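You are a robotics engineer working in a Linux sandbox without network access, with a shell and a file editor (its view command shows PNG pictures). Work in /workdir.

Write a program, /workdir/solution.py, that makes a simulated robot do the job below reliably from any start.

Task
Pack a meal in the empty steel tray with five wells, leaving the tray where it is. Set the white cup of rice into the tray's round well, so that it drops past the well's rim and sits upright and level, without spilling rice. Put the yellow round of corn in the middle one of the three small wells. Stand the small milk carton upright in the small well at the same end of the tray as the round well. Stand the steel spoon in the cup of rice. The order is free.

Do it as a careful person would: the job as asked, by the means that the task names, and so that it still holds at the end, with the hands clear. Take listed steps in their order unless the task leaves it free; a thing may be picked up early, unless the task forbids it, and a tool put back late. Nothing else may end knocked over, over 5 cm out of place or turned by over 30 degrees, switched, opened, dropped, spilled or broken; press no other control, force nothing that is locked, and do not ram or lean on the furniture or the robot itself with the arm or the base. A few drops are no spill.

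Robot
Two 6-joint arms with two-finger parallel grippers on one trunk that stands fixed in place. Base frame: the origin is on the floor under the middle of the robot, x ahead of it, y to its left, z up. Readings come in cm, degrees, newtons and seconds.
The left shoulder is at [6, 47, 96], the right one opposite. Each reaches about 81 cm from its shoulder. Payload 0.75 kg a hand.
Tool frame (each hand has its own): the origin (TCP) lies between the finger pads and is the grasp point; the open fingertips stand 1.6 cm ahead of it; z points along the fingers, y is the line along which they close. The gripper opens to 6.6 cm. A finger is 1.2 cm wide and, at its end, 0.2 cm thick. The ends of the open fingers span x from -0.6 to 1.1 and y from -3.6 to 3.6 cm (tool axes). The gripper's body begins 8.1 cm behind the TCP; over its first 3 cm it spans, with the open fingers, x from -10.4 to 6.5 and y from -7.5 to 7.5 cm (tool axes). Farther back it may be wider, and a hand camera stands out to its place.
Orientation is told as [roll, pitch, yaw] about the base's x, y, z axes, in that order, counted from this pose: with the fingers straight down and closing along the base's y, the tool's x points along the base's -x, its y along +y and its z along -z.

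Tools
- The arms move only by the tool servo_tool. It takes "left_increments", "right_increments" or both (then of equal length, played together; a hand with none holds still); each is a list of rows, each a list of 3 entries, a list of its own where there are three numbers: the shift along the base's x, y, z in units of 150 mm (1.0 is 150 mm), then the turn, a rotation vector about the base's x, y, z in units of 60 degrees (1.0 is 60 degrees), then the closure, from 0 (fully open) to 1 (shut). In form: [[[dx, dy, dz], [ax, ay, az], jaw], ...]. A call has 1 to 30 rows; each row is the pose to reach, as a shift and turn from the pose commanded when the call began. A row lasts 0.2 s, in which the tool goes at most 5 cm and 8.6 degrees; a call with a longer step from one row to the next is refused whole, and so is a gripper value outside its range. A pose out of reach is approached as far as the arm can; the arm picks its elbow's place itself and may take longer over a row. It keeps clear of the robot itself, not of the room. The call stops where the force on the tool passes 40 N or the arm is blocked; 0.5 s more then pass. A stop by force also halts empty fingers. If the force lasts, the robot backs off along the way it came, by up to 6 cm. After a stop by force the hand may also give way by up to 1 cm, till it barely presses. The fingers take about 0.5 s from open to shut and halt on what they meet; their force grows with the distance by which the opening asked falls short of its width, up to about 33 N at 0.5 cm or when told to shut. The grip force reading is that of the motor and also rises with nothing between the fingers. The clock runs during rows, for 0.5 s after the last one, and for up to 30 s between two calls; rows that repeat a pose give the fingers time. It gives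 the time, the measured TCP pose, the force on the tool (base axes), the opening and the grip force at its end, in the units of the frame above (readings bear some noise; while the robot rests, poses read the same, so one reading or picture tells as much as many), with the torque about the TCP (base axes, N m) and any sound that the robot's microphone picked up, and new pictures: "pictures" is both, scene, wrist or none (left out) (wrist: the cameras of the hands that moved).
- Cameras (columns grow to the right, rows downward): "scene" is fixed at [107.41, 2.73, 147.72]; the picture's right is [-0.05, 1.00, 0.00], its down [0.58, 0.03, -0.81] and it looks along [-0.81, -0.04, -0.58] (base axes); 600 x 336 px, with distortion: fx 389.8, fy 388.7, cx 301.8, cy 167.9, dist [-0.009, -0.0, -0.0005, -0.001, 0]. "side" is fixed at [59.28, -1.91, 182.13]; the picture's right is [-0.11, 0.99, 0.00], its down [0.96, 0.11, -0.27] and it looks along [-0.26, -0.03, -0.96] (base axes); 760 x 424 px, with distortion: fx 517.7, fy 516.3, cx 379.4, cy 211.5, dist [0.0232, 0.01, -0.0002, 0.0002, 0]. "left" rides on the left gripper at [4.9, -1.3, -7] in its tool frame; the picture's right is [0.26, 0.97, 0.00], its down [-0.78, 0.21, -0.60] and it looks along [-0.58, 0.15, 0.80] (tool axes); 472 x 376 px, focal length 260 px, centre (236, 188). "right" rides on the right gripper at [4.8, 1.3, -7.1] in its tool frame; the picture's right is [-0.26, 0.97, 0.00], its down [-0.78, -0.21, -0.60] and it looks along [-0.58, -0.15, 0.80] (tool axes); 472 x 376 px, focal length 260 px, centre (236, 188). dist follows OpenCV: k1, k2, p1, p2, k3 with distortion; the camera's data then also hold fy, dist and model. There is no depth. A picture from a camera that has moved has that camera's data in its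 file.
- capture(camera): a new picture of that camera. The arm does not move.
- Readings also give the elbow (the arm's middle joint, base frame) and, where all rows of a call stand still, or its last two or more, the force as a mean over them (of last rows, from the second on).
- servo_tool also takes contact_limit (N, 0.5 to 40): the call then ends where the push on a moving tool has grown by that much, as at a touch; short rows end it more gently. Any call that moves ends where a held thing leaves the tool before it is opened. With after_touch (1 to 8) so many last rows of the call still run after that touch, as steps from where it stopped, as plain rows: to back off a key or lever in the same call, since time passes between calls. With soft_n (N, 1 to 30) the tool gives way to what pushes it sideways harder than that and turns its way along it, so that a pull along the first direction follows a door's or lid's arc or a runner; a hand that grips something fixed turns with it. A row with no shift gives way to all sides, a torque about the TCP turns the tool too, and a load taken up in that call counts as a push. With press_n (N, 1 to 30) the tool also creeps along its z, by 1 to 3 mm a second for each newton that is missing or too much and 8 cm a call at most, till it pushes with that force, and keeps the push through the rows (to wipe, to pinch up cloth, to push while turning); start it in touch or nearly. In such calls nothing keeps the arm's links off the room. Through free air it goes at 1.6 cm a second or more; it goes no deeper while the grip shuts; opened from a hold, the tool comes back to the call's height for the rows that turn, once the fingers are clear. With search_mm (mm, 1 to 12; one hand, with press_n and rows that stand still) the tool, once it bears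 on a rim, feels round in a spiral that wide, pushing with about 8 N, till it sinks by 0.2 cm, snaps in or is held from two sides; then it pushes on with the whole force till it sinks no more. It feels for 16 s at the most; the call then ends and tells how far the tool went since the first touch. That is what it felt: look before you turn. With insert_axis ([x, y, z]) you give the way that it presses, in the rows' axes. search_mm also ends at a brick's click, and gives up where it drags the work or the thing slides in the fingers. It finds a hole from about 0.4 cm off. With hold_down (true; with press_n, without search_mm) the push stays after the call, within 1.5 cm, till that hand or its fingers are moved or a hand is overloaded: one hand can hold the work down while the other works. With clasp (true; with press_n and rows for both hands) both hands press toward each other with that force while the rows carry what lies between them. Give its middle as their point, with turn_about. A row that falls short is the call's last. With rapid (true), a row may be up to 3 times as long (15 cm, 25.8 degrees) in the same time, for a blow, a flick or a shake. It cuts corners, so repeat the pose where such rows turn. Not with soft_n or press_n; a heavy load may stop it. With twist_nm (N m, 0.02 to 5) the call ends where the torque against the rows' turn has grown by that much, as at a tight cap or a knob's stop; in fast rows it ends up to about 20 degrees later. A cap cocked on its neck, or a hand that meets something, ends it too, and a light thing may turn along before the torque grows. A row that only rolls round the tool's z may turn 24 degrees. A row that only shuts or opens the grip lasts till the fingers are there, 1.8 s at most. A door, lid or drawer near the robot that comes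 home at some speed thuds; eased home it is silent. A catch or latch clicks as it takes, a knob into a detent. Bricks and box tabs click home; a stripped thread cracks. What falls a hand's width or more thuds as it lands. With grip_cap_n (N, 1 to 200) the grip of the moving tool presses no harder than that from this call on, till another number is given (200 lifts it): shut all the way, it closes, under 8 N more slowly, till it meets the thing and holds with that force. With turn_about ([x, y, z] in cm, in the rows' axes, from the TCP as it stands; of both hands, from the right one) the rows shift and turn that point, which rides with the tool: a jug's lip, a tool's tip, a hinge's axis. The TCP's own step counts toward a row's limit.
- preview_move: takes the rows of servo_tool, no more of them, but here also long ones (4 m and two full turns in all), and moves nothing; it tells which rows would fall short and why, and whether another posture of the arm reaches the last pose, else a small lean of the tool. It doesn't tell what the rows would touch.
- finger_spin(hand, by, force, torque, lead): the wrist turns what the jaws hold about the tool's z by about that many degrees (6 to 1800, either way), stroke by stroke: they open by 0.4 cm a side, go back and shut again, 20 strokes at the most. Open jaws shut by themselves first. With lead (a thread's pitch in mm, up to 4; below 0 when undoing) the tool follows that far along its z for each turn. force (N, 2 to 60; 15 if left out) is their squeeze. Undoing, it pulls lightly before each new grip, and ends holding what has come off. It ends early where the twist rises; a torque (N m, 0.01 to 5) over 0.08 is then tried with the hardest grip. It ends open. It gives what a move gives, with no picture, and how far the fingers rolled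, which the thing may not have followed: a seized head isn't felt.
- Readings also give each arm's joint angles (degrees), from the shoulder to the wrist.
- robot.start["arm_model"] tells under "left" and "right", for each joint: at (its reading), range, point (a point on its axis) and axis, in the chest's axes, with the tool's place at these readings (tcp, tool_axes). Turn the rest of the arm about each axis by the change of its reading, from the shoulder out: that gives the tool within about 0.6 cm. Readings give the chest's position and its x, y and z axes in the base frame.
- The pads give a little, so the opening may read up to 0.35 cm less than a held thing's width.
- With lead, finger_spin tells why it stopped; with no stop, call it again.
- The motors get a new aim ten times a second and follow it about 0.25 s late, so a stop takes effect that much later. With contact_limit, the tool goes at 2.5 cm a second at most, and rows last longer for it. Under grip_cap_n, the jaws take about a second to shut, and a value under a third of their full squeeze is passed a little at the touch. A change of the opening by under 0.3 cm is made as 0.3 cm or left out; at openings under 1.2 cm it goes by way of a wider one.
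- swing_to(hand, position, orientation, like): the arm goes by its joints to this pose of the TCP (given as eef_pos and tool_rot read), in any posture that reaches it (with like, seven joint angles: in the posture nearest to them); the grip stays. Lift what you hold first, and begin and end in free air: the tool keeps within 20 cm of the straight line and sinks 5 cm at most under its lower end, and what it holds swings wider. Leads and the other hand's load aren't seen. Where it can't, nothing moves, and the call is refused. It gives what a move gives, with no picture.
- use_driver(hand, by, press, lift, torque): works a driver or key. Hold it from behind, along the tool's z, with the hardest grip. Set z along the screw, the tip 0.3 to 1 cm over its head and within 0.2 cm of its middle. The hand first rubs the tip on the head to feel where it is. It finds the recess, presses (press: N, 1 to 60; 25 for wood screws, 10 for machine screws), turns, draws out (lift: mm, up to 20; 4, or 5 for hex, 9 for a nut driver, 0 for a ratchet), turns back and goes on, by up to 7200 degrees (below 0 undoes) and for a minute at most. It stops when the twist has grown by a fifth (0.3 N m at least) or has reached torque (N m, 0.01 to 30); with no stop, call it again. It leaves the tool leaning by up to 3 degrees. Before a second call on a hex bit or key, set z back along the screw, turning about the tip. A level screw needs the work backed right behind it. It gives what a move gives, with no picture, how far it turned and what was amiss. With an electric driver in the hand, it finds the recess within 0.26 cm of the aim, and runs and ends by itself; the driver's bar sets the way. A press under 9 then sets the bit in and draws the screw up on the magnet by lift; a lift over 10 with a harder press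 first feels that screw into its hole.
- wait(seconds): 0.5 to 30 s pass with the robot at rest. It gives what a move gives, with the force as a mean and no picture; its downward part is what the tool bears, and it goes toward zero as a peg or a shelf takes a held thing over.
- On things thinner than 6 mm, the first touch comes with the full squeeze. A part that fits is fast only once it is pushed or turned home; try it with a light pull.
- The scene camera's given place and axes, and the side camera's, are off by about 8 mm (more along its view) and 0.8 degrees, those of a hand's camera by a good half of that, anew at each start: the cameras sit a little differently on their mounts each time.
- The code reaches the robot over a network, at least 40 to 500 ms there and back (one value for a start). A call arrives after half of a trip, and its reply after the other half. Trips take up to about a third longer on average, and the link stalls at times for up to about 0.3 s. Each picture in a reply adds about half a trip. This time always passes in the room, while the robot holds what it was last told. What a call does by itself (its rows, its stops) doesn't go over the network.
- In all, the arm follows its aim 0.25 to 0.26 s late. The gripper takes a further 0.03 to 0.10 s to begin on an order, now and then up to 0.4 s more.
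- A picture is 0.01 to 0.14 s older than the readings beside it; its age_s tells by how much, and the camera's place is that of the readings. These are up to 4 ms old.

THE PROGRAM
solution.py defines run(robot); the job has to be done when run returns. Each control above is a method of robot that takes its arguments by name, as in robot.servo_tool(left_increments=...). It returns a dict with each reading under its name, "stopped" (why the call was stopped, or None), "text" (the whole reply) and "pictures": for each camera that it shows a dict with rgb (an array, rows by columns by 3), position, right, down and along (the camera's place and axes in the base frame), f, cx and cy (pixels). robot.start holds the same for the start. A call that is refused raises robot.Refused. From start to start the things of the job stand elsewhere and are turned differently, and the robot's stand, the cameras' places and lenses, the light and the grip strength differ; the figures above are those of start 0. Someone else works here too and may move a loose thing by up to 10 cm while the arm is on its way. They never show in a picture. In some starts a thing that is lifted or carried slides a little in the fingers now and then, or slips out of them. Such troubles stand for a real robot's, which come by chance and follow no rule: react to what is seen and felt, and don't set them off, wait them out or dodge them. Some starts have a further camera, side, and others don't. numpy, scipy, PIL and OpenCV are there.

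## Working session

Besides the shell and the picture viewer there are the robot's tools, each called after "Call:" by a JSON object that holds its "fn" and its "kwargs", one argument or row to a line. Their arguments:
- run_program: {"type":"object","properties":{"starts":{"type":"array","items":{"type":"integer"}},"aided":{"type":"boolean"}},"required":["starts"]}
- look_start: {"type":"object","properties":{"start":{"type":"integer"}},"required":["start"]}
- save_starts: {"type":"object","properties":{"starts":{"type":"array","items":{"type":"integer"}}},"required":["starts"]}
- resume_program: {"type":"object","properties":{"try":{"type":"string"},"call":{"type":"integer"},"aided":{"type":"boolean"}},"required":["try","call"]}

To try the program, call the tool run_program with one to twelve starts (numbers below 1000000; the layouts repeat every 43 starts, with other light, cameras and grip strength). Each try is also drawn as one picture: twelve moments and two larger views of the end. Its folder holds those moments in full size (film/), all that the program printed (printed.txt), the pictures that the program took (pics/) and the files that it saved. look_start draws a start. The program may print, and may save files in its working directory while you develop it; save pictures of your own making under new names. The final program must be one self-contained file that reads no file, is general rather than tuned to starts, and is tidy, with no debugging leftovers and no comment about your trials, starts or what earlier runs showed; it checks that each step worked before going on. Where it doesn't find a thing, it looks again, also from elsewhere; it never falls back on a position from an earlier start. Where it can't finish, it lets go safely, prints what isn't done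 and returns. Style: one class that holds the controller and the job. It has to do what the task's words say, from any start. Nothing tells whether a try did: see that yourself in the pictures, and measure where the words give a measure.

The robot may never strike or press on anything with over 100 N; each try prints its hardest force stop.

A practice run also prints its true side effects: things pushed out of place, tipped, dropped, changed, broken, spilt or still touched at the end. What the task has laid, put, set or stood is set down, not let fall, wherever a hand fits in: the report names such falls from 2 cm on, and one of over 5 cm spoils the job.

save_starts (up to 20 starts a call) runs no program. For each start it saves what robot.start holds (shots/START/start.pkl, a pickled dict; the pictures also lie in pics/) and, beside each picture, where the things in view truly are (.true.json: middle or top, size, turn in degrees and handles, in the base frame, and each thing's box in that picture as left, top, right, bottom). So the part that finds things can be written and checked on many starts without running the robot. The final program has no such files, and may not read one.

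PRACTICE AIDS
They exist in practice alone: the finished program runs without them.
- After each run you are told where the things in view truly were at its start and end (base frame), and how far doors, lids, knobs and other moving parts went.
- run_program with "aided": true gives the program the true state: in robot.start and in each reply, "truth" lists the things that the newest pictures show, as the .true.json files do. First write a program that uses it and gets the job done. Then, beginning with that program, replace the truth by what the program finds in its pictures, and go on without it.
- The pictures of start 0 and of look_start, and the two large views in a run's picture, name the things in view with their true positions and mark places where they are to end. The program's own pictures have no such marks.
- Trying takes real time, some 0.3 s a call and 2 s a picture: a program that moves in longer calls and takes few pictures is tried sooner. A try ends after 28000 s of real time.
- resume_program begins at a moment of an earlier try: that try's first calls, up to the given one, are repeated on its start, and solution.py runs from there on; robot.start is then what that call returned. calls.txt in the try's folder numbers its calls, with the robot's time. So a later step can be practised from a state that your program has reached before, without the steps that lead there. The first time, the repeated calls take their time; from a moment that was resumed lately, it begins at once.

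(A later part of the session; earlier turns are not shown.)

View /workdir/runs/028_start96/film.png

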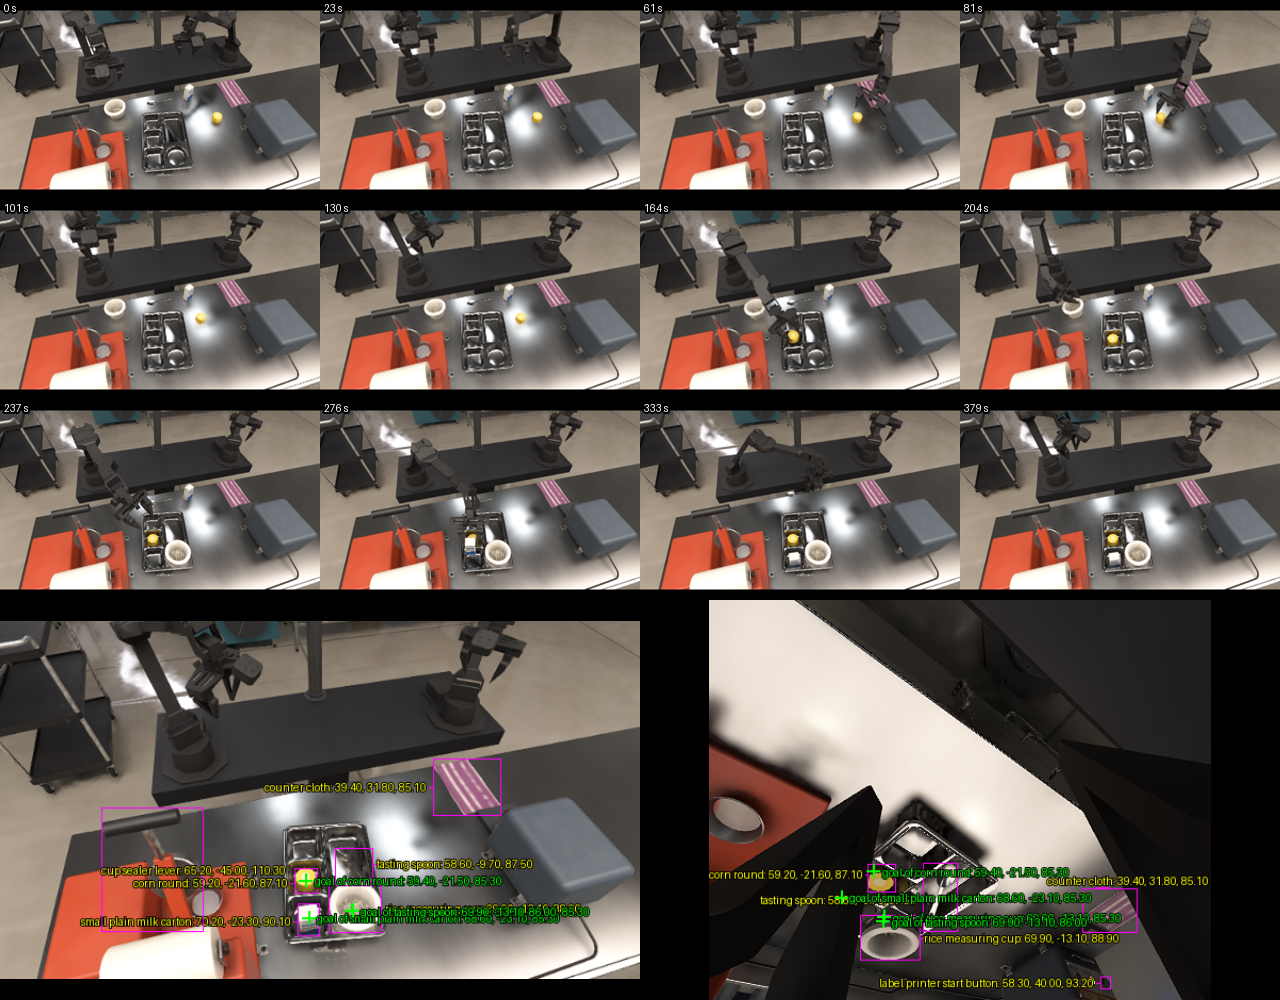

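View /workdir/runs/028_start115/film.png

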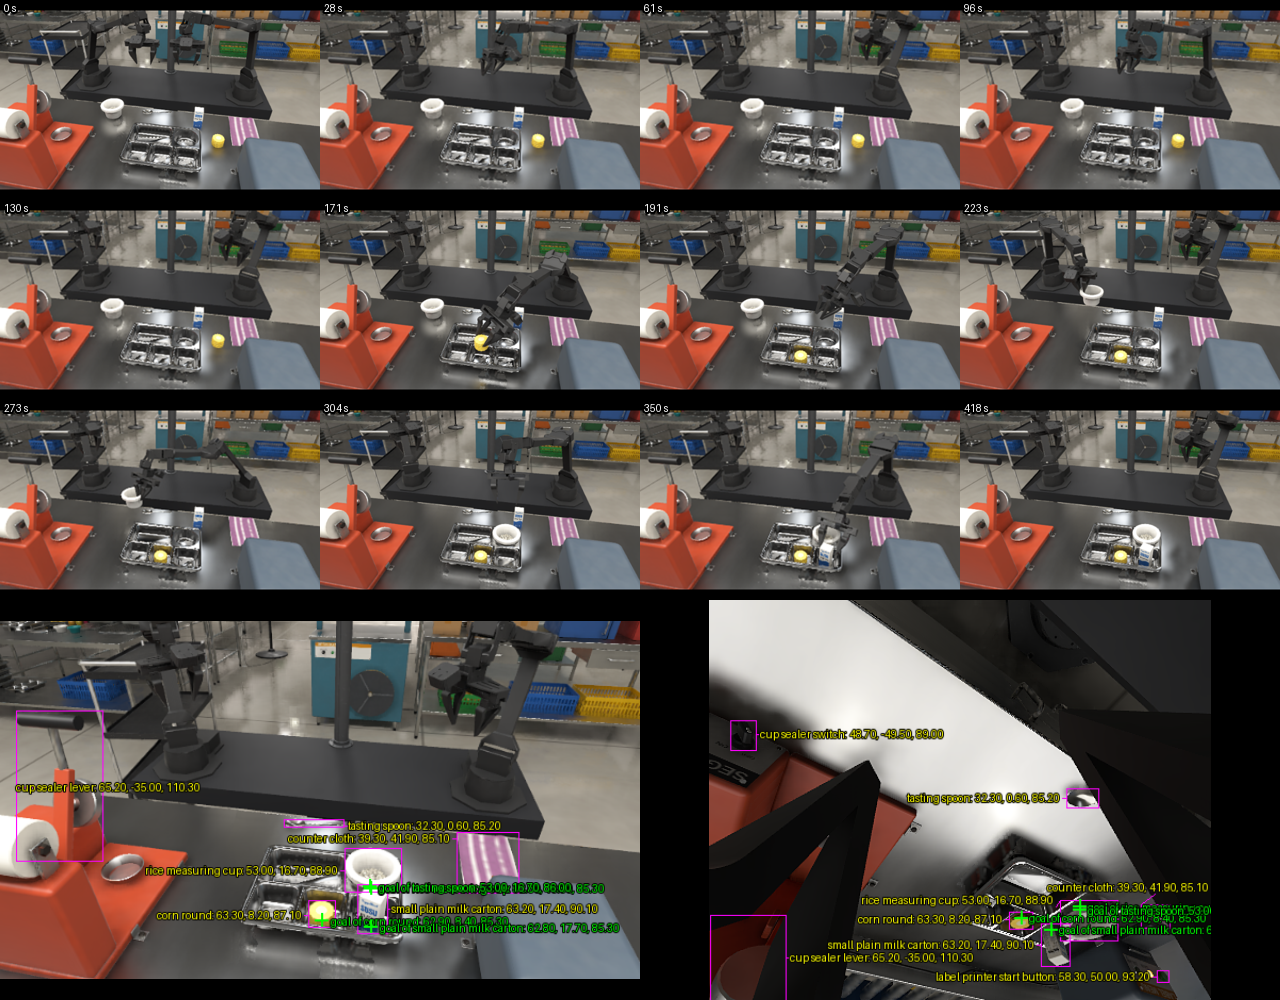

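```bash
cd /workdir; wc -l src/*.py; cat src/5_job.py
```

```text
  215 src/1_geometry.py
  152 src/2_shapes.py
  210 src/3_pictures.py
  382 src/4_control.py
  209 src/5_job.py
  156 src/6_plan.py
  269 src/7_act.py
 1593 total
    # ------------------------------------------------------------ finding the tray and the fixtures

    def find_tray(self, views, yaws):
        """Takes the place on which the views agree most."""
        found = np.array([peak for view in views for peak in peaks(
            match_map(edge_map(view, COUNTER + TRAY_DECK)[0], TRAY_EDGES, yaws, 0.3), yaws, 1, 3)])
        alike = (norm(found[:, None, :2] - found[:, :2]) < 6) & (abs(wrap(found[:, None, 2] - found[:, 2])) < 15)
        x, y, yaw, _ = found[(alike @ found[:, 3] ** 2 + found[:, 3] ** 2).argmax()]
        self.tray_found_at = standing(x, y, yaw)
        self.forget("tray")
        for view in views:
            self.place_view(view)

    def fixed_views(self):
        """New views of the fixed cameras. If the tray has left its place in them, it is found anew."""
        state, covariance, tray = self.state.copy(), self.covariance.copy(), self.poses["tray"]
        packed = [name for name in THINGS if self.in_place(name)]
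        views = [self.take_view(name) for name in self.fixed_cameras]
        if np.mean([view.tray_fit for view in views]) < 0.8 * self.usual_tray_fit:
            self.state, self.covariance = state, covariance
            self.find_tray(views, yaw_of(tray) + np.arange(-40, 41, 5))
            self.log("tray anew", "tray", self.poses["tray"], step_between(tray, self.poses["tray"]))
            for name in packed:
                self.poses[name] = self.poses["tray"] @ inverse(tray) @ self.poses[name]
        return views

    def find_station(self, views):
        """Slides the orange sealer's shape over the counter till it fills the orange in the views."""
        shape = np.vstack([block(*(np.linspace(a + 0.5, b - 0.5, n) for a, b, n in zip(low, high, (6, 6, 2))))
                           for low, high in SEALER])
        corners = block(np.arange(35, 70), np.arange(-55, -12), [COUNTER])
        score = sum(sample((2 * colour_mask(view, "orange") - 1) * view.free,
                           project(view, corners[:, None] + shape)[0]).mean(1) for view in views)
        self.station = corners[score.argmax()]

    # ------------------------------------------------------------ finding the things

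    def unhidden(self, view, points, name):
        """Which points the view sees past the tray, the fixtures and the other things."""
        toward = view.pose[:3, 3] - points
        reach = np.minimum(np.geomspace(0.5, 45, 26)[:, None], norm(toward))
        rays = points + reach[..., None] * toward / norm(toward)[:, None]
        return self.distance(rays, (name, "spoon")).min(0) > -0.15

    def sights(self, name, pose, views):
        """(view, the thing's edges that can show in it) for the views that see it at this pose."""
        pairs = []
        for view in views:
            edge = own_edges(name, carry(inverse(pose), view.pose[None, :3, 3])[0])
            points = carry(pose, edge[:, :3])
            if sample(view.free, project(view, points)[0]).sum() > 8:
                edge = edge[self.unhidden(view, points, name)]
                if len(edge) > 8:
                    pairs.append((view, edge))
        return pairs

    def likeness(self, name, pose, views):
        """How well the views bear out the thing at this pose: near 1 if they all show it, 0 if none."""
        agreeing, seen, coloured, shown = np.zeros(2), np.zeros(2), 1.0, 1.0
        for view, edge in self.sights(name, pose, views):
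            support, in_sight = edge_support(view, pose, edge, 0.1)
            parts = np.array([first_part(name, edge), ~first_part(name, edge)])
            agreeing += parts @ support
            seen += parts @ in_sight
            if name in COLOURS:
                points = carry(pose, coloured_points(name, carry(inverse(pose), view.pose[None, :3, 3])[0]))
                if len(points):
                    pixels = project(view, points)[0]
                    weight = sample(view.free, pixels) * self.unhidden(view, points, name)
                    coloured += sample(colour_mask(view, COLOURS[name]), pixels) @ weight
                    shown += weight.sum()
        weight = seen / (seen + 20) + 1e-6
        share = np.maximum(agreeing / (seen + 10), 0.01)
        shape = (share ** (weight / weight.sum())).prod() * min(1.0, 0.75 + weight.min())
        return shape * np.interp(coloured / shown, *COLOUR_FACTOR[name]) if name in COLOURS else shape

    def fit_thing(self, name, guess, views, spread):
        """The thing's pose near a guess, and its likeness there.

        spread: six spreads of a step as for stepped, or rows of such steps that it may have made.
        """
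        spread = np.diag(spread) if np.ndim(spread) == 1 else spread
        covariance = spread.T @ spread
        sights = self.sights(name, guess, views)
        if not sights:
            return guess, 0.0
        steps = scatter(covariance, 600)
        slack = np.clip(np.sqrt(covariance.diagonal()[:3].max()) / 4, 0.1, 0.3)
        support = sum(edge_support(view, stepped(guess, steps), edge, slack)[0].sum(1) for view, edge in sights)
        step = steps[support.argmax()]
        for slacks in ((slack, 0.1), (0.06, 0.04)):
            step = fit_edges(self.sights(name, stepped(guess, step), views), guess, covariance, slacks, step)[0]
        pose = stepped(guess, step)
        return pose, self.likeness(name, pose, views)

    def colour_map(self, colour, views, z):
        """For each cell of the counter, how much the views agree on a colour at height z."""
        votes, seen = 0.0, 0.5
        for view in views:
            pixels = project(view, map_points(COUNTER + z))[0]
            votes = votes + sample(colour_mask(view, colour) * view.free, pixels)
            seen = seen + sample(view.free, pixels)
        return cv2.GaussianBlur(votes / seen, (0, 0), 1.2 / CELL)

    def guesses(self, name, views, within):
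        """Likely poses of a thing that stands as it should, in the cells of the map that within marks."""
        height, edge, yaws = {"cup": (CUP_HEIGHT, CUP_EDGES, [0]),
                              "corn": (CORN_HEIGHT, CORN_EDGES, [0]),
                              "carton": (CARTON[2], CARTON_EDGES[CARTON_EDGES[:, 2] == CARTON[2]], range(0, 180, 10)),
                              "spoon": (0.55, SPOON_EDGES, range(0, 360, 4))}[name]
        maps = [edge_map(view, COUNTER + height) for view in views]
        field = sum(edges for edges, _ in maps) / (sum(free for _, free in maps) + 1)[..., None]
        part = first_part(name, edge)
        first, second = (match_map(field, edges, yaws, 0.2) for edges in (edge[part], edge[~part]))
        scores = (first + second + 2 * np.minimum(first, second)) / 4
        if name in VIVID:
            scores += self.colour_map(COLOURS[name], views, 2.0)
        else:
            scores -= 0.25 * self.colour_map("any", views, height)
        skip = (*THINGS, "tray") if name in self.last_seen and name != "spoon" else THINGS
        free = (self.distance(map_points(COUNTER + 1), skip) > 0.5) & (MAP_X > self.station[0] + COUNTER_FRONT - 1)
        scores[:, ~(free & within)] = -1
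        return [standing(x, y, yaw) for x, y, yaw, _ in peaks(scores, yaws, 8 if name == "spoon" else 4, 2.5)]

    def fallen_guesses(self, name, views):
        """Likely poses of the corn or the carton on its side, near where its colour shows."""
        x, y, _, _ = peaks(self.colour_map(COLOURS[name], views, 3.0)[None], [0], 1, 0)[0]
        near = np.arange(-2.5, 2.6, 0.5)
        dx, dy, yaw, face = grid(near, near, np.arange(0, 360, 10), (0, 90) if name == "carton" else (0,))
        height = CORN_RADIUS if name == "corn" else np.where(face, CARTON[0], CARTON[1]) / 2
        poses = standing(x + dx, y + dy, yaw, COUNTER + height) @ spin("x", 90) @ spin("z", face) @ shift(z=-1.8)
        edge = CARTON_EDGES if name == "carton" else CORN_EDGES
        support = sum(edge_support(view, poses, edge[::2], 0.25)[0].sum(1) for view in views)
        return list(poses[np.argsort(-support)[:6]])

    def search(self, name, views, within=True):
        """The likeliest pose of a thing in the views, and its likeness."""
        guesses = self.guesses(name, views, within)
        fits = [self.fit_thing(name, guess, views, ON_COUNTER) for guess in guesses]
        if name in self.last_seen:
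            fits.append(self.fit_thing(name, self.last_seen[name], views, LOOSE))
            if name in VIVID:
                fits += [self.fit_thing(name, guess, views, CLOSE_UP) for guess in self.fallen_guesses(name, views)]
            if name == "spoon" and self.in_place("cup"):
                fits.append(self.fit_standing_spoon(views))
        return likeliest(fits)

    def believe(self, name, fit, least):
        """Puts a thing on the map if its likeness is good enough, and else takes it off."""
        pose, likeness = fit
        self.log("believe" if likeness > least else "doubt", name, pose, likeness)
        if likeness > least:
            self.poses[name] = pose
            self.last_seen.pop(name, None)
        elif name in self.poses:
            self.last_seen[name] = self.poses.pop(name)
        return likeness > least

    def locate(self, name):
        """Looks for a thing around where it was last seen, then all over the counter."""
        if name in self.last_seen:
            x, y = self.last_seen[name][:2, 3]
            around = block(x + np.linspace(-10, 10, 5), y + np.linspace(-10, 10, 5), [COUNTER + 2])
            hand = min(HANDS, key=lambda hand: abs(SHOULDER[hand][1] - y))
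            for each in HANDS:
                self.park(each)
            views = self.fixed_views()
            for direction in (DOWN, (0.6, 0, -1), (0, 0.7 * MIRROR[hand], -1), (0, -0.5 * MIRROR[hand], -1)):
                views += self.look_from(hand, around, 30, direction)
                if len(views) > len(self.fixed_cameras) + 1 and self.believe(
                        name, self.search(name, views, cells_near(self.last_seen[name], 18)), FOUND):
                    return
        self.tries[name] += 3 * (self.surveys > 0)
        views = self.survey()
        for each in THINGS:
            if each not in self.poses:
                self.believe(each, self.search(each, views), FOUND if self.surveys == 1 else CONFIRMED)

    def look_from(self, hand, points, distance, direction, fingers=False):
        tool = self.vantage(hand, points, distance, np.asarray(direction, float))
        if tool is None:
            return []
        self.travel(hand, tool)
        return [self.take_view(hand, fingers)]

    def survey(self):
        """Views of the tray and the counter from all cameras, each time from somewhat elsewhere."""
        aside = np.array((0, (0, 0.5, -0.5)[self.surveys % 3], 0))
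        for hand in HANDS:
            self.grip(hand, OPENING)
            self.park(hand)
        views = [self.take_view(name, True) for name in (*self.fixed_cameras, *HANDS)]
        self.find_tray(views, np.arange(0, 360, 5))
        self.find_station(views)
        for hand in HANDS:
            m = MIRROR[hand]
            tray = carry(self.poses["tray"], TRAY_EDGES[::10, :3])
            front = self.station[0] + COUNTER_FRONT
            strip = block(front + np.array([2, 8, 14]), -m * np.arange(-12, 25, 4), [COUNTER])
            side = block(front + np.arange(2, 31, 7), -m * np.arange(10, 41, 6), [COUNTER + 3])
            for points, distance, direction in ((tray, 32, (0, 0, -1)), (tray, 32, (0.2, m, -1)),
                                                (strip, 32, aside + (0.3, 0, -1)), (side, 34, aside + DOWN)):
                views += self.look_from(hand, points, distance, direction, True)
            self.park(hand)
        self.recalibrate(views)
        self.usual_tray_fit = np.mean([view.tray_fit for view in views if view.name not in HANDS])
        self.surveys += 1
        return views
```

```bash
cd /workdir; cat src/7_act.py
```

```text
    # ------------------------------------------------------------ picking

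    def adjust(self, plan):
        """Looks at the thing that is to be picked, and moves the planned grip along with it."""
        name, before = plan.name, self.poses[plan.name]
        views = [self.take_view(plan.hand)]
        pose, likeness = self.fit_thing(name, before, views, CLOSE_UP)
        rival, rival_likeness = self.search(name, views, cells_near(before, 11))
        self.log("rival", name, rival, rival_likeness)
        # A thing that is found at its place again and again is given the benefit of the doubt.
        benefit = 0.03 * self.tries[name]
        if rival_likeness > likeness + benefit and norm(rival[:3, 3] - pose[:3, 3]) > 0.8:
            likeness = 0.0
        if not self.believe(name, (pose, likeness), max(CONFIRMED + 0.03 - benefit, 0.15)):
            raise Setback(f"the {name} is no longer where it was")
        plan.pick = pose @ inverse(before) @ plan.pick

    def sink(self, hand, goal, tries, within):
        if not self.creep(hand, goal, tries, within):
            raise Setback(f"the {hand} hand came down on something")

    def pick(self, plan):
        hand, name, grip = plan.hand, plan.name, GRIP[plan.name]
        self.park(other_hand(hand))
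        self.failed_picks[name].append(plan.pick)
        self.travel(hand, backed(plan.pick, LOOK_DISTANCE))
        self.adjust(plan)
        self.grip(hand, min(grip.approach + 1.5, OPENING))
        self.sink(hand, backed(plan.pick, 4), 2, 0.4)
        self.adjust(plan)
        self.grip(hand, grip.approach)
        self.sink(hand, backed(plan.pick, 2), 2, 0.25)
        if name == "spoon":
            self.creep(hand, lifted(plan.pick, 0.7), 3, 0.2)
            self.touch_down(hand, DOWN, 4.5)
        else:
            self.sink(hand, plan.pick, 3, 0.15)
        self.log("at grip", name, step_between(plan.pick, self.tool(hand)))
        self.grip(hand, 0, grip.force)
        self.log("shut", name, self.width(hand), self.readings[f"{hand}_grasp_force"])
        rest = self.poses.pop(name)
        self.held[hand] = name, inverse(self.tool(hand)) @ rest
        self.check_grip(hand)
        self.rise(hand)
        self.look_at_load(hand)
        self.failed_picks[name].pop()
        self.put_back_if_slid(hand, rest)

    def put_back_if_slid(self, hand, rest):
        """A thing that hangs by its very top is set straight down, to be taken anew."""
        name, in_hand = self.held[hand]
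        pose = self.tool(hand) @ in_hand
        hold = (inverse(in_hand) @ shift(*FINGERTIP))[2, 3]
        if hold > HIGHEST_HOLD.get(name, np.inf) and angle_from_up(pose[:3, 2]) < 12 and self.tries[name] < 5:
            back = shift(*(rest - pose)[:3, 3]) @ self.tool(hand)
            self.lower(Record(hand=hand, spot=rest, put=back, early=0))
            raise Setback(f"the {name} has slid to the fingertips")

    def holds(self, hand):
        return hand in self.held and GRIP[self.held[hand][0]].least < self.width(hand) < GRIP[self.held[hand][0]].most

    def check_grip(self, hand):
        if not self.holds(hand):
            raise Setback(f"the {self.held[hand][0]} is not in the {hand} hand")

    def fit_load(self, name, tool, pose, views):
        """The pose of a held thing that may have slid or swung in the fingers, and its likeness."""
        pinch = tool @ shift(*PINCH)
        # The cup swings down about its rolled lip, the other things about the line of the grip.
        axis = np.cross(pose[:3, 2], pose[:3, 3] - pinch[:3, 3]) if name == "cup" else pinch[:3, 1]
        grip = GRIP[name]
        changes = [np.zeros(6), *((*sink * DOWN, 0, 0, 0) for sink in grip.sinks),
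                   *((0, 0, 0, *swing * axis / norm(axis)) for swing in grip.swings)]
        best = pose, 0.0
        for change in changes:
            rest = inverse(pinch) @ stepped(pinch, change) @ inverse(pinch) @ pose
            spread = 100 * step_between(pinch @ rest, pinch @ pose_of(np.diag(grip.slide) / 100) @ rest)
            fitted, likeness = self.fit_thing(name, pinch @ rest, views, spread)
            best = likeliest([best, (fitted, likeness - any(change) * (0.15 if name == "spoon" else 0.08))])
            if best[1] > 0.5:
                break
        return best

    def look_at_load(self, hand):
        """Sees how the held thing lies in the fingers now."""
        self.check_grip(hand)
        views = self.fixed_views() + [self.take_view(hand)]
        name, in_hand = self.held[hand]
        tool = self.tool(hand)
        pose, likeness = self.fit_load(name, tool, tool @ in_hand, views)
        if likeness > CONFIRMED:
            self.held[hand] = name, inverse(tool) @ pose
        self.log("load", name, tool @ self.held[hand][1], likeness, step_between(in_hand, self.held[hand][1]), self.width(hand))

    # ------------------------------------------------------------ putting

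    def hover(self, hand, spot):
        """Brings the load over its goal, and returns the plan that fits what is seen from there."""
        plan = self.plan_put(hand, spot)
        for _ in range(3):
            if plan.margin <= 0:
                break
            self.travel(hand, self.above(hand, plan.put, LIFT + 2 * (plan.name == "spoon")), 2.0)
            self.look_at_load(hand)
            earlier, plan = plan, self.plan_put(hand, spot, 12 * TURN_COST)
            self.log("put plan", plan.name, plan)
            close = norm(plan.put[:3, 3] - earlier.put[:3, 3]) < 3 and turn_between(plan.put, earlier.put) < 25
            if plan.margin > 0 and close:
                return plan
        raise Setback(f"the {plan.name} can't be set down as it is held")

    def lower(self, plan):
        """Sets the load down from over its goal, and lets go."""
        hand, (name, in_hand) = plan.hand, self.held[plan.hand]
        lowest = 0.5 * (plan.early == 0)
        for height, tries in ((5, 3), (2.5, 2), (lowest, 5 if plan.early else 3)):
            if not self.creep(hand, lifted(plan.put, height), tries, 0.25):
                break
        self.check_grip(hand)
        if plan.early == 0 and name == "spoon":
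            self.touch_down(hand, (plan.put @ in_hand)[:3, 0], 2)
        elif plan.early == 0:
            self.touch_down(hand, DOWN, 3)
        self.log("at put", name, step_between(plan.put, self.tool(hand)), self.readings[f"{hand}_force"][2])
        if self.tool(hand)[2, 3] - plan.put[2, 3] + plan.early > 2.2:
            raise Setback(f"the {name} doesn't go down into its place")
        self.let_go(hand, plan.spot)

    def let_go(self, hand, spot):
        """Opens the fingers, no wider than need be till they are clear, and takes the hand away."""
        name, in_hand = self.held.pop(hand)
        pose = self.tool(hand) @ in_hand
        in_cup = name == "spoon" and spot is None
        floor = COUNTER + TRAY_FLOOR * (spot is None)
        self.poses[name] = pose if in_cup else standing(*pose[:2, 3], yaw_of(pose), floor)
        self.unchecked = hand, name
        self.grip(hand, self.width(hand) + GRIP[name].release)
        self.loosen_tray()
        if in_cup:
            self.creep(hand, withdrawn(self.tool(hand)))
        else:
            self.rise(hand)
        self.grip(hand, OPENING)

    # ------------------------------------------------------------ checking

    def in_place(self, name):
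        """Whether the thing was last seen as the job wants it."""
        if name not in self.poses:
            return False
        pose = self.poses[name]
        if name == "spoon":
            if not self.in_place("cup"):
                return False
            tip = carry(pose, np.array([(SPOON_END, 0, 0.6)]))[0] - self.poses["cup"][:3, 3]
            return norm(tip[:2]) < CUP_INSIDE and tip[2] < 3.5 and angle_from_up(-pose[:3, 0]) < 55
        if name == "corn":
            middle = carry(inverse(self.well(name)) @ pose, np.array([(0, 0, CORN_HEIGHT / 2)]))[0]
            return abs(middle[:2]).max() < 2.5 and middle[2] < 3.6
        foot = (inverse(self.well(name)) @ pose)[:3, 3]
        return abs(foot[:2]).max() < 2.8 and foot[2] < 1.2 and angle_from_up(pose[:3, 2]) < 9

    def fit_standing_spoon(self, views):
        """Finds where the spoon's handle crosses the cup's plain white rim, and fits the spoon there."""
        cup = self.poses["cup"]
        azimuth, lean, roll, depth = grid(np.arange(0, 360, 3), np.arange(12, 52, 4), (0, 180), (0.5, 1.3))
        foot = CUP_INSIDE - (CUP_HEIGHT - depth) * np.tan(np.radians(lean))
        poses = (shift(*cup[:3, 3]) @ spin("z", azimuth) @ shift(foot, 0, depth)
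                 @ spin("y", 90 + lean) @ spin("x", roll) @ shift(-SPOON_END, 0, -0.5))
        handle = SPOON_EDGES[~first_part("spoon", SPOON_EDGES)]
        mouth = carry(cup, oval_edge(0, 0, CUP_HEIGHT, CUP_FLANGE - 0.3, CUP_FLANGE - 0.3)[:, :3])
        support = sum(edge_support(cropped(view, mouth), poses, handle, 0.2)[0].sum(1) for view in views)
        return likeliest(self.fit_thing("spoon", poses[k], views, (0.3, 0.3, 0.4, 3, 3, 8))
                         for k in np.argsort(-support)[:6])

    def fit_settled(self, name, views):
        """Fits a thing as it should have come to rest, or tilted if that is much likelier."""
        if name == "spoon" and self.in_place(name):
            return self.fit_standing_spoon(views)
        level, tilted = (self.fit_thing(name, self.poses[name], views, spread) for spread in (CLOSE_UP, LOOSE))
        return tilted if tilted[1] > level[1] + 0.08 else level

    def inspect(self, hand, name):
        """Looks at what was just set down, and at whatever else should be in its place by now."""
        names = [each for each in THINGS if each == name or self.in_place(each)]
        points = np.vstack([carry(self.poses[each], hull_points(each)) for each in names])
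        views = self.look_from(hand, points, 29, DOWN) + self.fixed_views()
        for each in names:
            self.believe(each, self.fit_settled(each, views), CONFIRMED)
        self.unchecked = None

    # ------------------------------------------------------------ the job

    def log(self, *what):
        pass

    def recover(self):
        """After a setback: clears the hands of what is around them, and notes what may have moved."""
        for hand in HANDS:
            if hand in self.held and not self.holds(hand):
                name, in_hand = self.held.pop(hand)
                pose = self.tool(hand) @ in_hand
                self.last_seen[name] = standing(*pose[:2, 3], yaw_of(pose))
                self.grip(hand, min(self.width(hand) + 1.6, GRIP[name].approach))
            if hand not in self.parked:
                self.rise(hand, float(np.clip(COUNTER + 18 - self.tool(hand)[2, 3], 1, LIFT + 2)))
                if hand not in self.held:
                    self.grip(hand, OPENING)
        self.loosen_tray()

    def unload(self, hand):
        """Sets down what a setback left in the hand: by turns in its place and on the counter."""
        name = self.held[hand][0]
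        self.tries[name] += 1
        spots = [None] if self.tries[name] % 2 == 0 and self.tries[name] < MOST_TRIES else []
        spots += self.free_spots(name, 8)
        spot = next((spot for spot in spots if self.plan_put(hand, spot).margin > 0), spots[-1])
        self.lower(self.hover(hand, spot))

    def step(self):
        """Takes the job one move further. Tells whether there was anything left to do."""
        todo = [name for name in THINGS if not self.in_place(name) and self.tries[name] < MOST_TRIES]
        lost = [name for name in todo if name not in self.poses]
        if todo == ["spoon"] and not self.in_place("cup"):
            todo = []
        if self.held:
            self.unload(*self.held)
        elif self.unchecked:
            self.inspect(*self.unchecked)
        elif lost:
            self.locate(lost[0])
        elif todo:
            plan = self.choose_plan([name for name in todo if name != "spoon"] or todo)
            self.log("plan", plan.name, plan)
            self.tries[plan.name] += 1
            self.pick(plan)
            self.lower(self.hover(plan.hand, plan.spot))
        else:
            return False
        return True

    def leave(self, hand):
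        """Parks the hand. What it may still hold is first lowered till it bears on something."""
        if hand in self.held:
            for _ in range(4):
                self.touch_down(hand, DOWN, 5)
            self.let_go(hand, self.tool(hand))
        self.park(hand)

    def pack(self):
        troubles = (Setback, self.robot.Refused)
        for _ in range(MOST_STEPS):
            try:
                if not self.step():
                    break
            except troubles as trouble:
                print(f"Setback: {trouble}.")
                with suppress(*troubles):
                    self.recover()
        for hand in HANDS:
            with suppress(*troubles):
                self.leave(hand)
        missing = [name for name in THINGS if not self.in_place(name)]
        print(f"Not done: the {', the '.join(missing)}." if missing else "The meal is packed.")


def run(robot):
    MealPacker(robot).pack()
```

```bash
cd /workdir; cat src/6_plan.py; cat src/2_shapes.py
```

```text
    # ------------------------------------------------------------ planning

    def well(self, name):
        """The pose of a thing that stands in the middle of its well."""
        return self.poses["tray"] @ shift(*WELLS[WELL_OF[name]][:2], TRAY_FLOOR)

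    def margin(self, hand, ways, width, slack=0.0):
        """How safe the ways (arrays of tool poses) are: 1 with ample room and reach, 0 or less with none."""
        shape = ways[0].shape[:-2]
        ways = [tools.reshape(-1, 4, 4) for tools in ways]
        margin = np.minimum(np.min([joints_for(hand, tools)[1] for tools in ways], 0) / 1.5, 1)
        for tools in ways:
            ok = margin > 0
            if ok.any():
                fingers = self.finger_room(lifted(tools[ok], slack), width)
                room = np.minimum((fingers + 0.1) / 0.7, self.body_room(hand, tools[ok]) / 1.6)
                margin[ok] = np.minimum(margin[ok], room)
        return np.where(margin > 0, margin, -1).reshape(shape)

    def pick_margin(self, hand, name, tools):
        """The margin for coming down the fingers' line to a grip, and for lifting from it."""
        ways = [backed(tools, d) for d in (0, 2, 5, LOOK_DISTANCE)] + [lifted(tools, 3), self.above(hand, tools)]
        margin = self.margin(hand, ways, GRIP[name].approach, 0.8 * (name == "spoon"))
        if name == "cup":
            # Should it slip, it swings through under the fingers; the counter must not end there.
            landing = 2 * (tools @ shift(*PINCH))[..., 0, 3] - self.poses[name][0, 3]
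            margin = np.minimum(margin, np.interp(landing - self.station[0] - COUNTER_FRONT, (0, 4), (0.55, 1)))
        return margin

    def put_margin(self, hand, name, tools):
        ways = [lifted(tools, h) for h in (0, 2, 4)] + [self.above(hand, tools)]
        if name == "spoon":
            ways += [lifted(tools, -1), backed(tools, 3), withdrawn(tools)]
        with self.supposing(name, None):
            return self.margin(hand, ways, GRIP[name].width + GRIP[name].release)

    def grips(self, name):
        """Tool poses in the thing's frame by (azimuth about its axis, kind of grip), and each kind's cost.

        With a roll of 0 the camera is on the hand's lower side, from where it sees less.
        """
        if name == "spoon":
            along, tilt, roll = grid((-3.0, -4.5, -6.0), (-15, 0, 15, 30, 45), (0, 180))
            grips = shift(along, 0, 0.3 * abs(np.sin(np.radians(tilt)))) @ pointing(0, tilt, roll) @ shift(*-FINGERTIP)
            return grips[None], 0.002 * abs(tilt - 20) - 0.03 * along + 0.1 * (roll == 0)
        height, tilt, roll, side = grid({"corn": (2.7, 3.1), "cup": (5.6, 6.1), "carton": (7.2, 8.0)}[name],
                                        (0, 15, 25, 35, 40, 45, 50, 55), (0, 180),
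                                        (-1, 1) if name == "cup" else (0,))
        azimuths = np.arange(0, 360, 90 if name == "carton" else 15)
        grips = (spin("z", azimuths)[:, None] @ shift(0, side * CUP_PINCH, height)
                 @ pointing(0, tilt, roll) @ shift(*-PINCH))
        return grips, 0.003 * tilt * (1 + (roll == 0)) + 0.25 * (height - height.min())

    def goals(self, hand, name, spot):
        """Poses in which a thing may be let go, how far above its rest each is, and each one's cost.

        spot is a place on the counter, or None for the place that the job gives it.
        """
        if name == "spoon" and spot is None:
            azimuth, face = grid(np.arange(0, 360, 10), (0, 180))
            foot = CUP_INSIDE - 0.35 - (CUP_HEIGHT - SPOON_FOOT) * np.tan(np.radians(SPOON_LEAN))
            goals = (shift(*self.poses["cup"][:2, 3], COUNTER + TRAY_FLOOR) @ spin("z", azimuth)
                     @ shift(foot, 0, SPOON_FOOT) @ spin("y", 90 + SPOON_LEAN) @ spin("x", face)
                     @ shift(-SPOON_END, 0, -0.6))
            return goals, 0.0 * azimuth, 0.0 * azimuth
        # The corn lies deep in its well: where the hand doesn't fit, it is let go a little early.
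        early = (0.8, 1.4) if name == "spoon" else (0, 0.6, 1.2) if name == "corn" and spot is None else (0,)
        nearer = (0,) if spot is not None else (0, 0.4) if name == "cup" else (0, 0.8)
        azimuth, early, nearer = grid(np.arange(0, 360, 15), early, nearer)
        rest = self.well(name) if spot is None else spot
        toward = (SHOULDER[hand] - rest[:3, 3])[:2]
        goals = shift(*(nearer * toward[:, None] / norm(toward)), early) @ rest @ spin("z", azimuth)
        return goals, early, 0.3 * early + 0.4 * nearer + 0.08 * (azimuth % 90 > 0)

    def best_move(self, hand, name, picks, taking, grips, cost, spot, turn_cost):
        """Pairs the picks, by (azimuth, kind of grip), with the goals that the same kind of grip reaches."""
        goals, early, goal_cost = self.goals(hand, name, spot)
        puts = goals[:, None] @ grips
        putting = self.put_margin(hand, name, puts)
        taking, before, after = taking[:, None], joints_for(hand, picks)[0][:, None], joints_for(hand, puts)[0]
        margin = np.minimum(taking, putting)
        turn = turn_between(picks[:, None], puts)
        if name != "spoon":
            margin = np.where((turn < 140) & (abs(before - after)[..., 5] < 170), margin, -1)
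        # A stretched elbow and a straight wrist make the arm less exact.
        strain = sum(0.004 * np.maximum(62 - joints[..., 2], 0) + 0.002 * np.maximum(45 - joints[..., 4], 0)
                     for joints in (before, after))
        repeated = sum(0.15 * (turn_between(picks[:, None], pick) < 20) for pick in self.failed_picks[name])
        score = margin + 0.1 * (taking + putting) - cost - goal_cost[:, None] - turn_cost * turn - strain - repeated
        i, j, k = np.unravel_index(score.argmax(), score.shape)
        return Record(hand=hand, name=name, spot=spot, pick=picks[i, k], put=puts[j, k], early=early[j],
                      margin=margin[i, j, k], score=score[i, j, k])

    def plan_move(self, name, spot=None):
        """The best way for either hand to take a thing to its place, or to a spot on the counter."""
        grips, cost = self.grips(name)
        picks = self.poses[name] @ grips
        plans = []
        for hand in HANDS:
            taking = self.pick_margin(hand, name, picks)
            kinds = taking.max(0) >= min(taking.max(), 0)
            plans.append(self.best_move(hand, name, picks[:, kinds], taking[:, kinds],
                                        grips[0, kinds], cost[kinds], spot, TURN_COST))
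        return max(plans, key=lambda plan: plan.score)

    def plan_put(self, hand, spot, turn_cost=TURN_COST):
        """The best way to set down what the hand holds, as it lies in the fingers now.

        It may come down a little tilted: it rights itself when let go.
        """
        name, in_hand = self.held[hand]
        grip = inverse(in_hand)
        tilt, twist = grid((0, -2, 2, -5, 5, -8, 8), (0, -5, 5))
        twists = spin("x", 4 * twist) if name == "spoon" else spin("z", twist)
        grips = twists @ pose_of(np.outer(tilt, (0, 0, 0, *grip[:3, 1]))) @ grip
        picks = np.broadcast_to(self.tool(hand), (1, *grips.shape))
        return self.best_move(hand, name, picks, np.ones((1, len(grips))), grips,
                              0.012 * tilt ** 2 + (0.04 if name == "spoon" else 0.002) * abs(twist), spot, turn_cost)

    def free_spots(self, name, count):
        """Places on the counter with room for a thing, the best for both arms first."""
        spots = self.station + block(COUNTER_FRONT + np.arange(7, 34, 2), np.arange(6, 53, 2), [0])
        free = self.distance(spots + (0, 0, 1), ("counter", name)) - norm(hull_points(name)[:, :2]).max()
        far = np.max([norm(spots - SHOULDER[hand]) for hand in HANDS], 0)
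        merit = np.where(free > 1.5, np.minimum(free, 7) - 0.4 * np.maximum(far - 64, 0), -np.inf)
        for _ in range(count):
            k = merit.argmax()
            if np.isfinite(merit[k]):
                merit[norm(spots - spots[k]) < 5] = -np.inf
                yield standing(*spots[k, :2])

    def plan_relay(self, name):
        """Plans to a free spot of the counter, from which the thing goes to its place more safely."""
        plans = []
        for spot in self.free_spots(name, 6):
            first = self.plan_move(name, spot)
            with self.supposing(name, lifted(first.put @ inverse(first.pick) @ self.poses[name], -first.early)):
                second = self.plan_move(name)
            first.margin, first.score = min(first.margin, second.margin), min(first.score, second.score) - 0.3
            plans.append(first)
            if first.margin > 0.9:
                break
        return plans

    def choose_plan(self, names):
        """The plan for the first of these things that can be moved safely."""
        for name in names:
            plans = [self.plan_move(name)]
            if plans[0].score < 0.45:
                plans += self.plan_relay(name)
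            plan = max(plans, key=lambda plan: plan.score)
            if plan.margin > 0:
                return plan
            self.tries[name] += 2
        raise Setback(f"there is no safe way to move the {' or the '.join(names)}")
# ---------------------------------------------------------------- shapes
# An edge is an array of rows (point, direction) in the thing's own frame, whose origin is
# the middle of its base.

def line_edge(a, b, step=0.4):
    a, b = np.asarray(a, float), np.asarray(b, float)
    count = max(1, round(norm(b - a) / step))
    points = a + (np.arange(count)[:, None] + 0.5) / count * (b - a)
    return np.hstack([points, np.tile((b - a) / norm(b - a), (count, 1))])


def oval_edge(x, y, z, a, b, step=0.4, start=0.0, end=360.0):
    count = max(1, round(np.radians(end - start) * (a + b) / 2 / step))
    t = np.radians(start + (np.arange(count) + 0.5) / count * (end - start))
    along = np.stack([-a * np.sin(t), b * np.cos(t), 0 * t], -1)
    points = np.stack([x + a * np.cos(t), y + b * np.sin(t), z + 0 * t], -1)
    return np.hstack([points, along / norm(along)[:, None]])


def rounded_edge(x, y, half_x, half_y, radius, z, step=0.6):
    parts = []
    corners = np.array([(1, 1), (-1, 1), (-1, -1), (1, -1)]) * (half_x - radius, half_y - radius)
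    for k, out in enumerate(np.array([(0, 1), (-1, 0), (0, -1), (1, 0)]) * radius):
        a, b = corners[k] + (x, y), corners[(k + 1) % 4] + (x, y)
        parts.append(oval_edge(*a, z, radius, radius, step, 90 * k, 90 * k + 90))
        if norm(b - a) > step:
            parts.append(line_edge((*(a + out), z), (*(b + out), z), step))
    return np.vstack(parts)


TRAY_HALF = (10.8, 14.8)
TRAY_LIP, TRAY_DECK, TRAY_FLOOR = 4.6, 4.3, 0.3
WELLS = {"round": (4.6, -8.6, 5.05, 5.05, 5.05),        # x, y, half sizes and corner radius
         "middle": (-5.4, 0.0, 4.3, 4.3, 1.9),          # of each well's mouth
         "corner": (-5.4, -9.3, 4.3, 4.4, 1.9),
         "spare": (-5.4, 9.3, 4.3, 4.4, 1.9),
         "large": (4.6, 5.4, 5.1, 8.3, 1.9)}
WELL_TAPER = 0.25
TRAY_EDGES = np.vstack([rounded_edge(*well, TRAY_DECK) for well in WELLS.values()]
                       + [rounded_edge(0, 0, *TRAY_HALF, 1.8, 4.5)])

CUP_HEIGHT, CUP_INSIDE, CUP_FLANGE, CUP_BASE = 7.0, 4.05, 5.4, 3.4
CORN_HEIGHT, CORN_RADIUS = 3.6, 2.4
CARTON = np.array([4.0, 3.2, 9.5])
SPOON_END = 7.6                 # the bowl's tip lies at +x, the handle's end at -x
THINGS = ("corn", "cup", "carton", "spoon")

CUP_EDGES = np.vstack([oval_edge(0, 0, CUP_HEIGHT, CUP_INSIDE, CUP_INSIDE),
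                       oval_edge(0, 0, CUP_HEIGHT - 0.2, CUP_FLANGE, CUP_FLANGE)])
CORN_EDGES = np.vstack([oval_edge(0, 0, z, r, r, 0.3) for z in (0, CORN_HEIGHT) for r in (1.07, 2.33)])
CARTON_CORNERS = block((-0.5, 0.5), (-0.5, 0.5), (0, 1)) * CARTON
CARTON_EDGES = np.vstack([line_edge(a, b, 0.25 if a[2] == b[2] > 0 else 0.5)
                          for k, a in enumerate(CARTON_CORNERS) for b in CARTON_CORNERS[:k] if (a != b).sum() == 1])
SPOON_EDGES = np.vstack([oval_edge(5.0, 0, 0.75, 2.62, 1.78, 0.25, -165, 165),
                         line_edge((-7.5, -0.6, 0.2), (-7.5, 0.6, 0.2), 0.25),
                         *(line_edge((-7.3, side * 0.7, 0.2), (2.2, side * 0.3, 0.65)) for side in (-1, 1))])

# What is bolted to the counter, as boxes from the near corner of the cup sealer's foot.
SEALER = np.array([((0, -22, 0), (33, 0, 2.8)), ((0, -37.5, 0), (20.5, -20, 13.5)),
                   ((23.5, -20.5, 0), (33, -1.5, 22))])
FIXTURES = np.vstack([SEALER, [((-3, -28, 2), (0, -23, 6)), ((24.5, -19, 21), (33.5, -3, 31)),
                               ((7.5, -16, 12), (24.5, -6, 27)), ((9.5, -13, 27), (17.5, -9, 37)),
                               ((9.5, -17, 36.5), (13.5, -5, 40.5)),
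                               ((0, 63, 0), (8.5, 75, 2.5)), ((7.5, 60.5, 0), (30.5, 77.5, 15.5))]])
COUNTER_FRONT = -21.5


def slab_distance(across, along):
    return np.hypot(np.maximum(across, 0), np.maximum(along, 0)) + np.minimum(np.maximum(across, along), 0)


def rounded_distance(p, x, y, half_x, half_y, radius):
    return slab_distance(abs(p[..., 0] - x) - half_x + radius, abs(p[..., 1] - y) - half_y + radius) - radius


def box_distance(p, low, high):
    out = np.maximum(low - p, p - high)
    return slab_distance(slab_distance(out[..., 0], out[..., 1]), out[..., 2])


def tray_distance(p):
    z = p[..., 2]
    mouth = np.min([rounded_distance(p, *well) for well in WELLS.values()], 0)
    to_wall = -mouth - WELL_TAPER * np.clip(TRAY_DECK - z, 0, None)
    inside = np.minimum(slab_distance(to_wall, z - TRAY_DECK), z - TRAY_FLOOR)
    outline = rounded_distance(p, 0, 0, *TRAY_HALF, 1.8)
    return np.where(mouth < 0, inside, slab_distance(outline, z - np.where(outline > -0.8, TRAY_LIP, TRAY_DECK)))


def distance_to(name, p):
    """Signed distance from points, given in a thing's own frame, to that thing."""
    if name == "tray":
        return tray_distance(p)
    if name == "carton":
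        return box_distance(p, CARTON * (-0.5, -0.5, 0), CARTON * (0.5, 0.5, 1))
    if name == "spoon":
        return np.minimum(box_distance(p, (-SPOON_END, -0.6, 0), (2.4, 0.6, 0.7)),
                          box_distance(p, (2.4, -1.8, 0), (SPOON_END, 1.8, 0.8)))
    r, z = norm(p[..., :2]), p[..., 2]
    if name == "corn":
        return slab_distance(r - CORN_RADIUS, abs(z - CORN_HEIGHT / 2) - CORN_HEIGHT / 2)
    wall = slab_distance(abs(r - CUP_BASE + 0.1 - 0.125 * z) - 0.12, abs(z - 3.5) - 3.5)
    flange = slab_distance(np.maximum(CUP_INSIDE - r, r - CUP_FLANGE), abs(z - 6.4) - 0.6)
    return np.minimum(np.minimum(wall, flange), slab_distance(r - CUP_BASE, abs(z - 1.5) - 1.5))


def hull_points(name):
    """Points on a thing's surface, in its own frame."""
    if name == "carton":
        return block((-2, 2), (-1.6, 1.6), np.linspace(0, CARTON[2], 5))
    if name == "spoon":
        return np.vstack([block(np.linspace(-SPOON_END, SPOON_END, 9), [0], [0.3]), block([5], (-1.8, 1.8), [0.3])])
    rings = {"cup": ((CUP_BASE, 0), (3.8, 3), (CUP_FLANGE, 6.5)),
             "corn": ((CORN_RADIUS, 0), (CORN_RADIUS, CORN_HEIGHT))}[name]
    return np.vstack([oval_edge(0, 0, z, r, r, 1.5)[:, :3] for r, z in rings])


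def own_edges(name, eye):
    """A thing's edges that it doesn't hide itself from an eye in its own frame."""
    if name in ("cup", "spoon"):
        return CUP_EDGES if name == "cup" else SPOON_EDGES
    edge = CARTON_EDGES
    if name == "corn":
        spread = np.arccos(CORN_RADIUS / max(norm(eye[:2]), CORN_RADIUS))
        sides = [CORN_RADIUS * np.array([np.cos(a), np.sin(a)])
                 for a in np.arctan2(eye[1], eye[0]) + np.array([-spread, spread])]
        edge = np.vstack([CORN_EDGES, *(line_edge((*p, 0), (*p, CORN_HEIGHT), 0.3) for p in sides)])
    toward = eye - edge[:, :3]
    return edge[distance_to(name, edge[:, :3] + 0.7 * toward / norm(toward)[:, None]) > -0.03]


def coloured_points(name, eye):
    """Points of a thing that have its colour and face an eye in its own frame."""
    if name == "carton":
        points = block(np.linspace(-1.4, 1.4, 5), (-1.6, 1.6), (0.5, 1.5, 2.5))
    else:
        rings = {"corn": ((0, 1.7), (1.2, CORN_RADIUS), (2.4, CORN_RADIUS), (CORN_HEIGHT, 1.7)),
                 "cup": ((CUP_HEIGHT, 4.7), (5.8, 3.85))}[name]
        points = np.vstack([oval_edge(0, 0, z, r, r, 0.8)[:, :3] for z, r in rings])
    toward = eye - points
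    return points[distance_to(name, points + toward / norm(toward)[:, None]) > 0.25]


def first_part(name, edge):
    """Splits a thing's edges in two parts, both of which must show for it to be believed."""
    if name == "spoon":
        return edge[:, 0] > 2.3
    if name == "cup":
        return norm(edge[:, :2]) < 4.7
    return abs(edge[:, 3]) > 0.7
```

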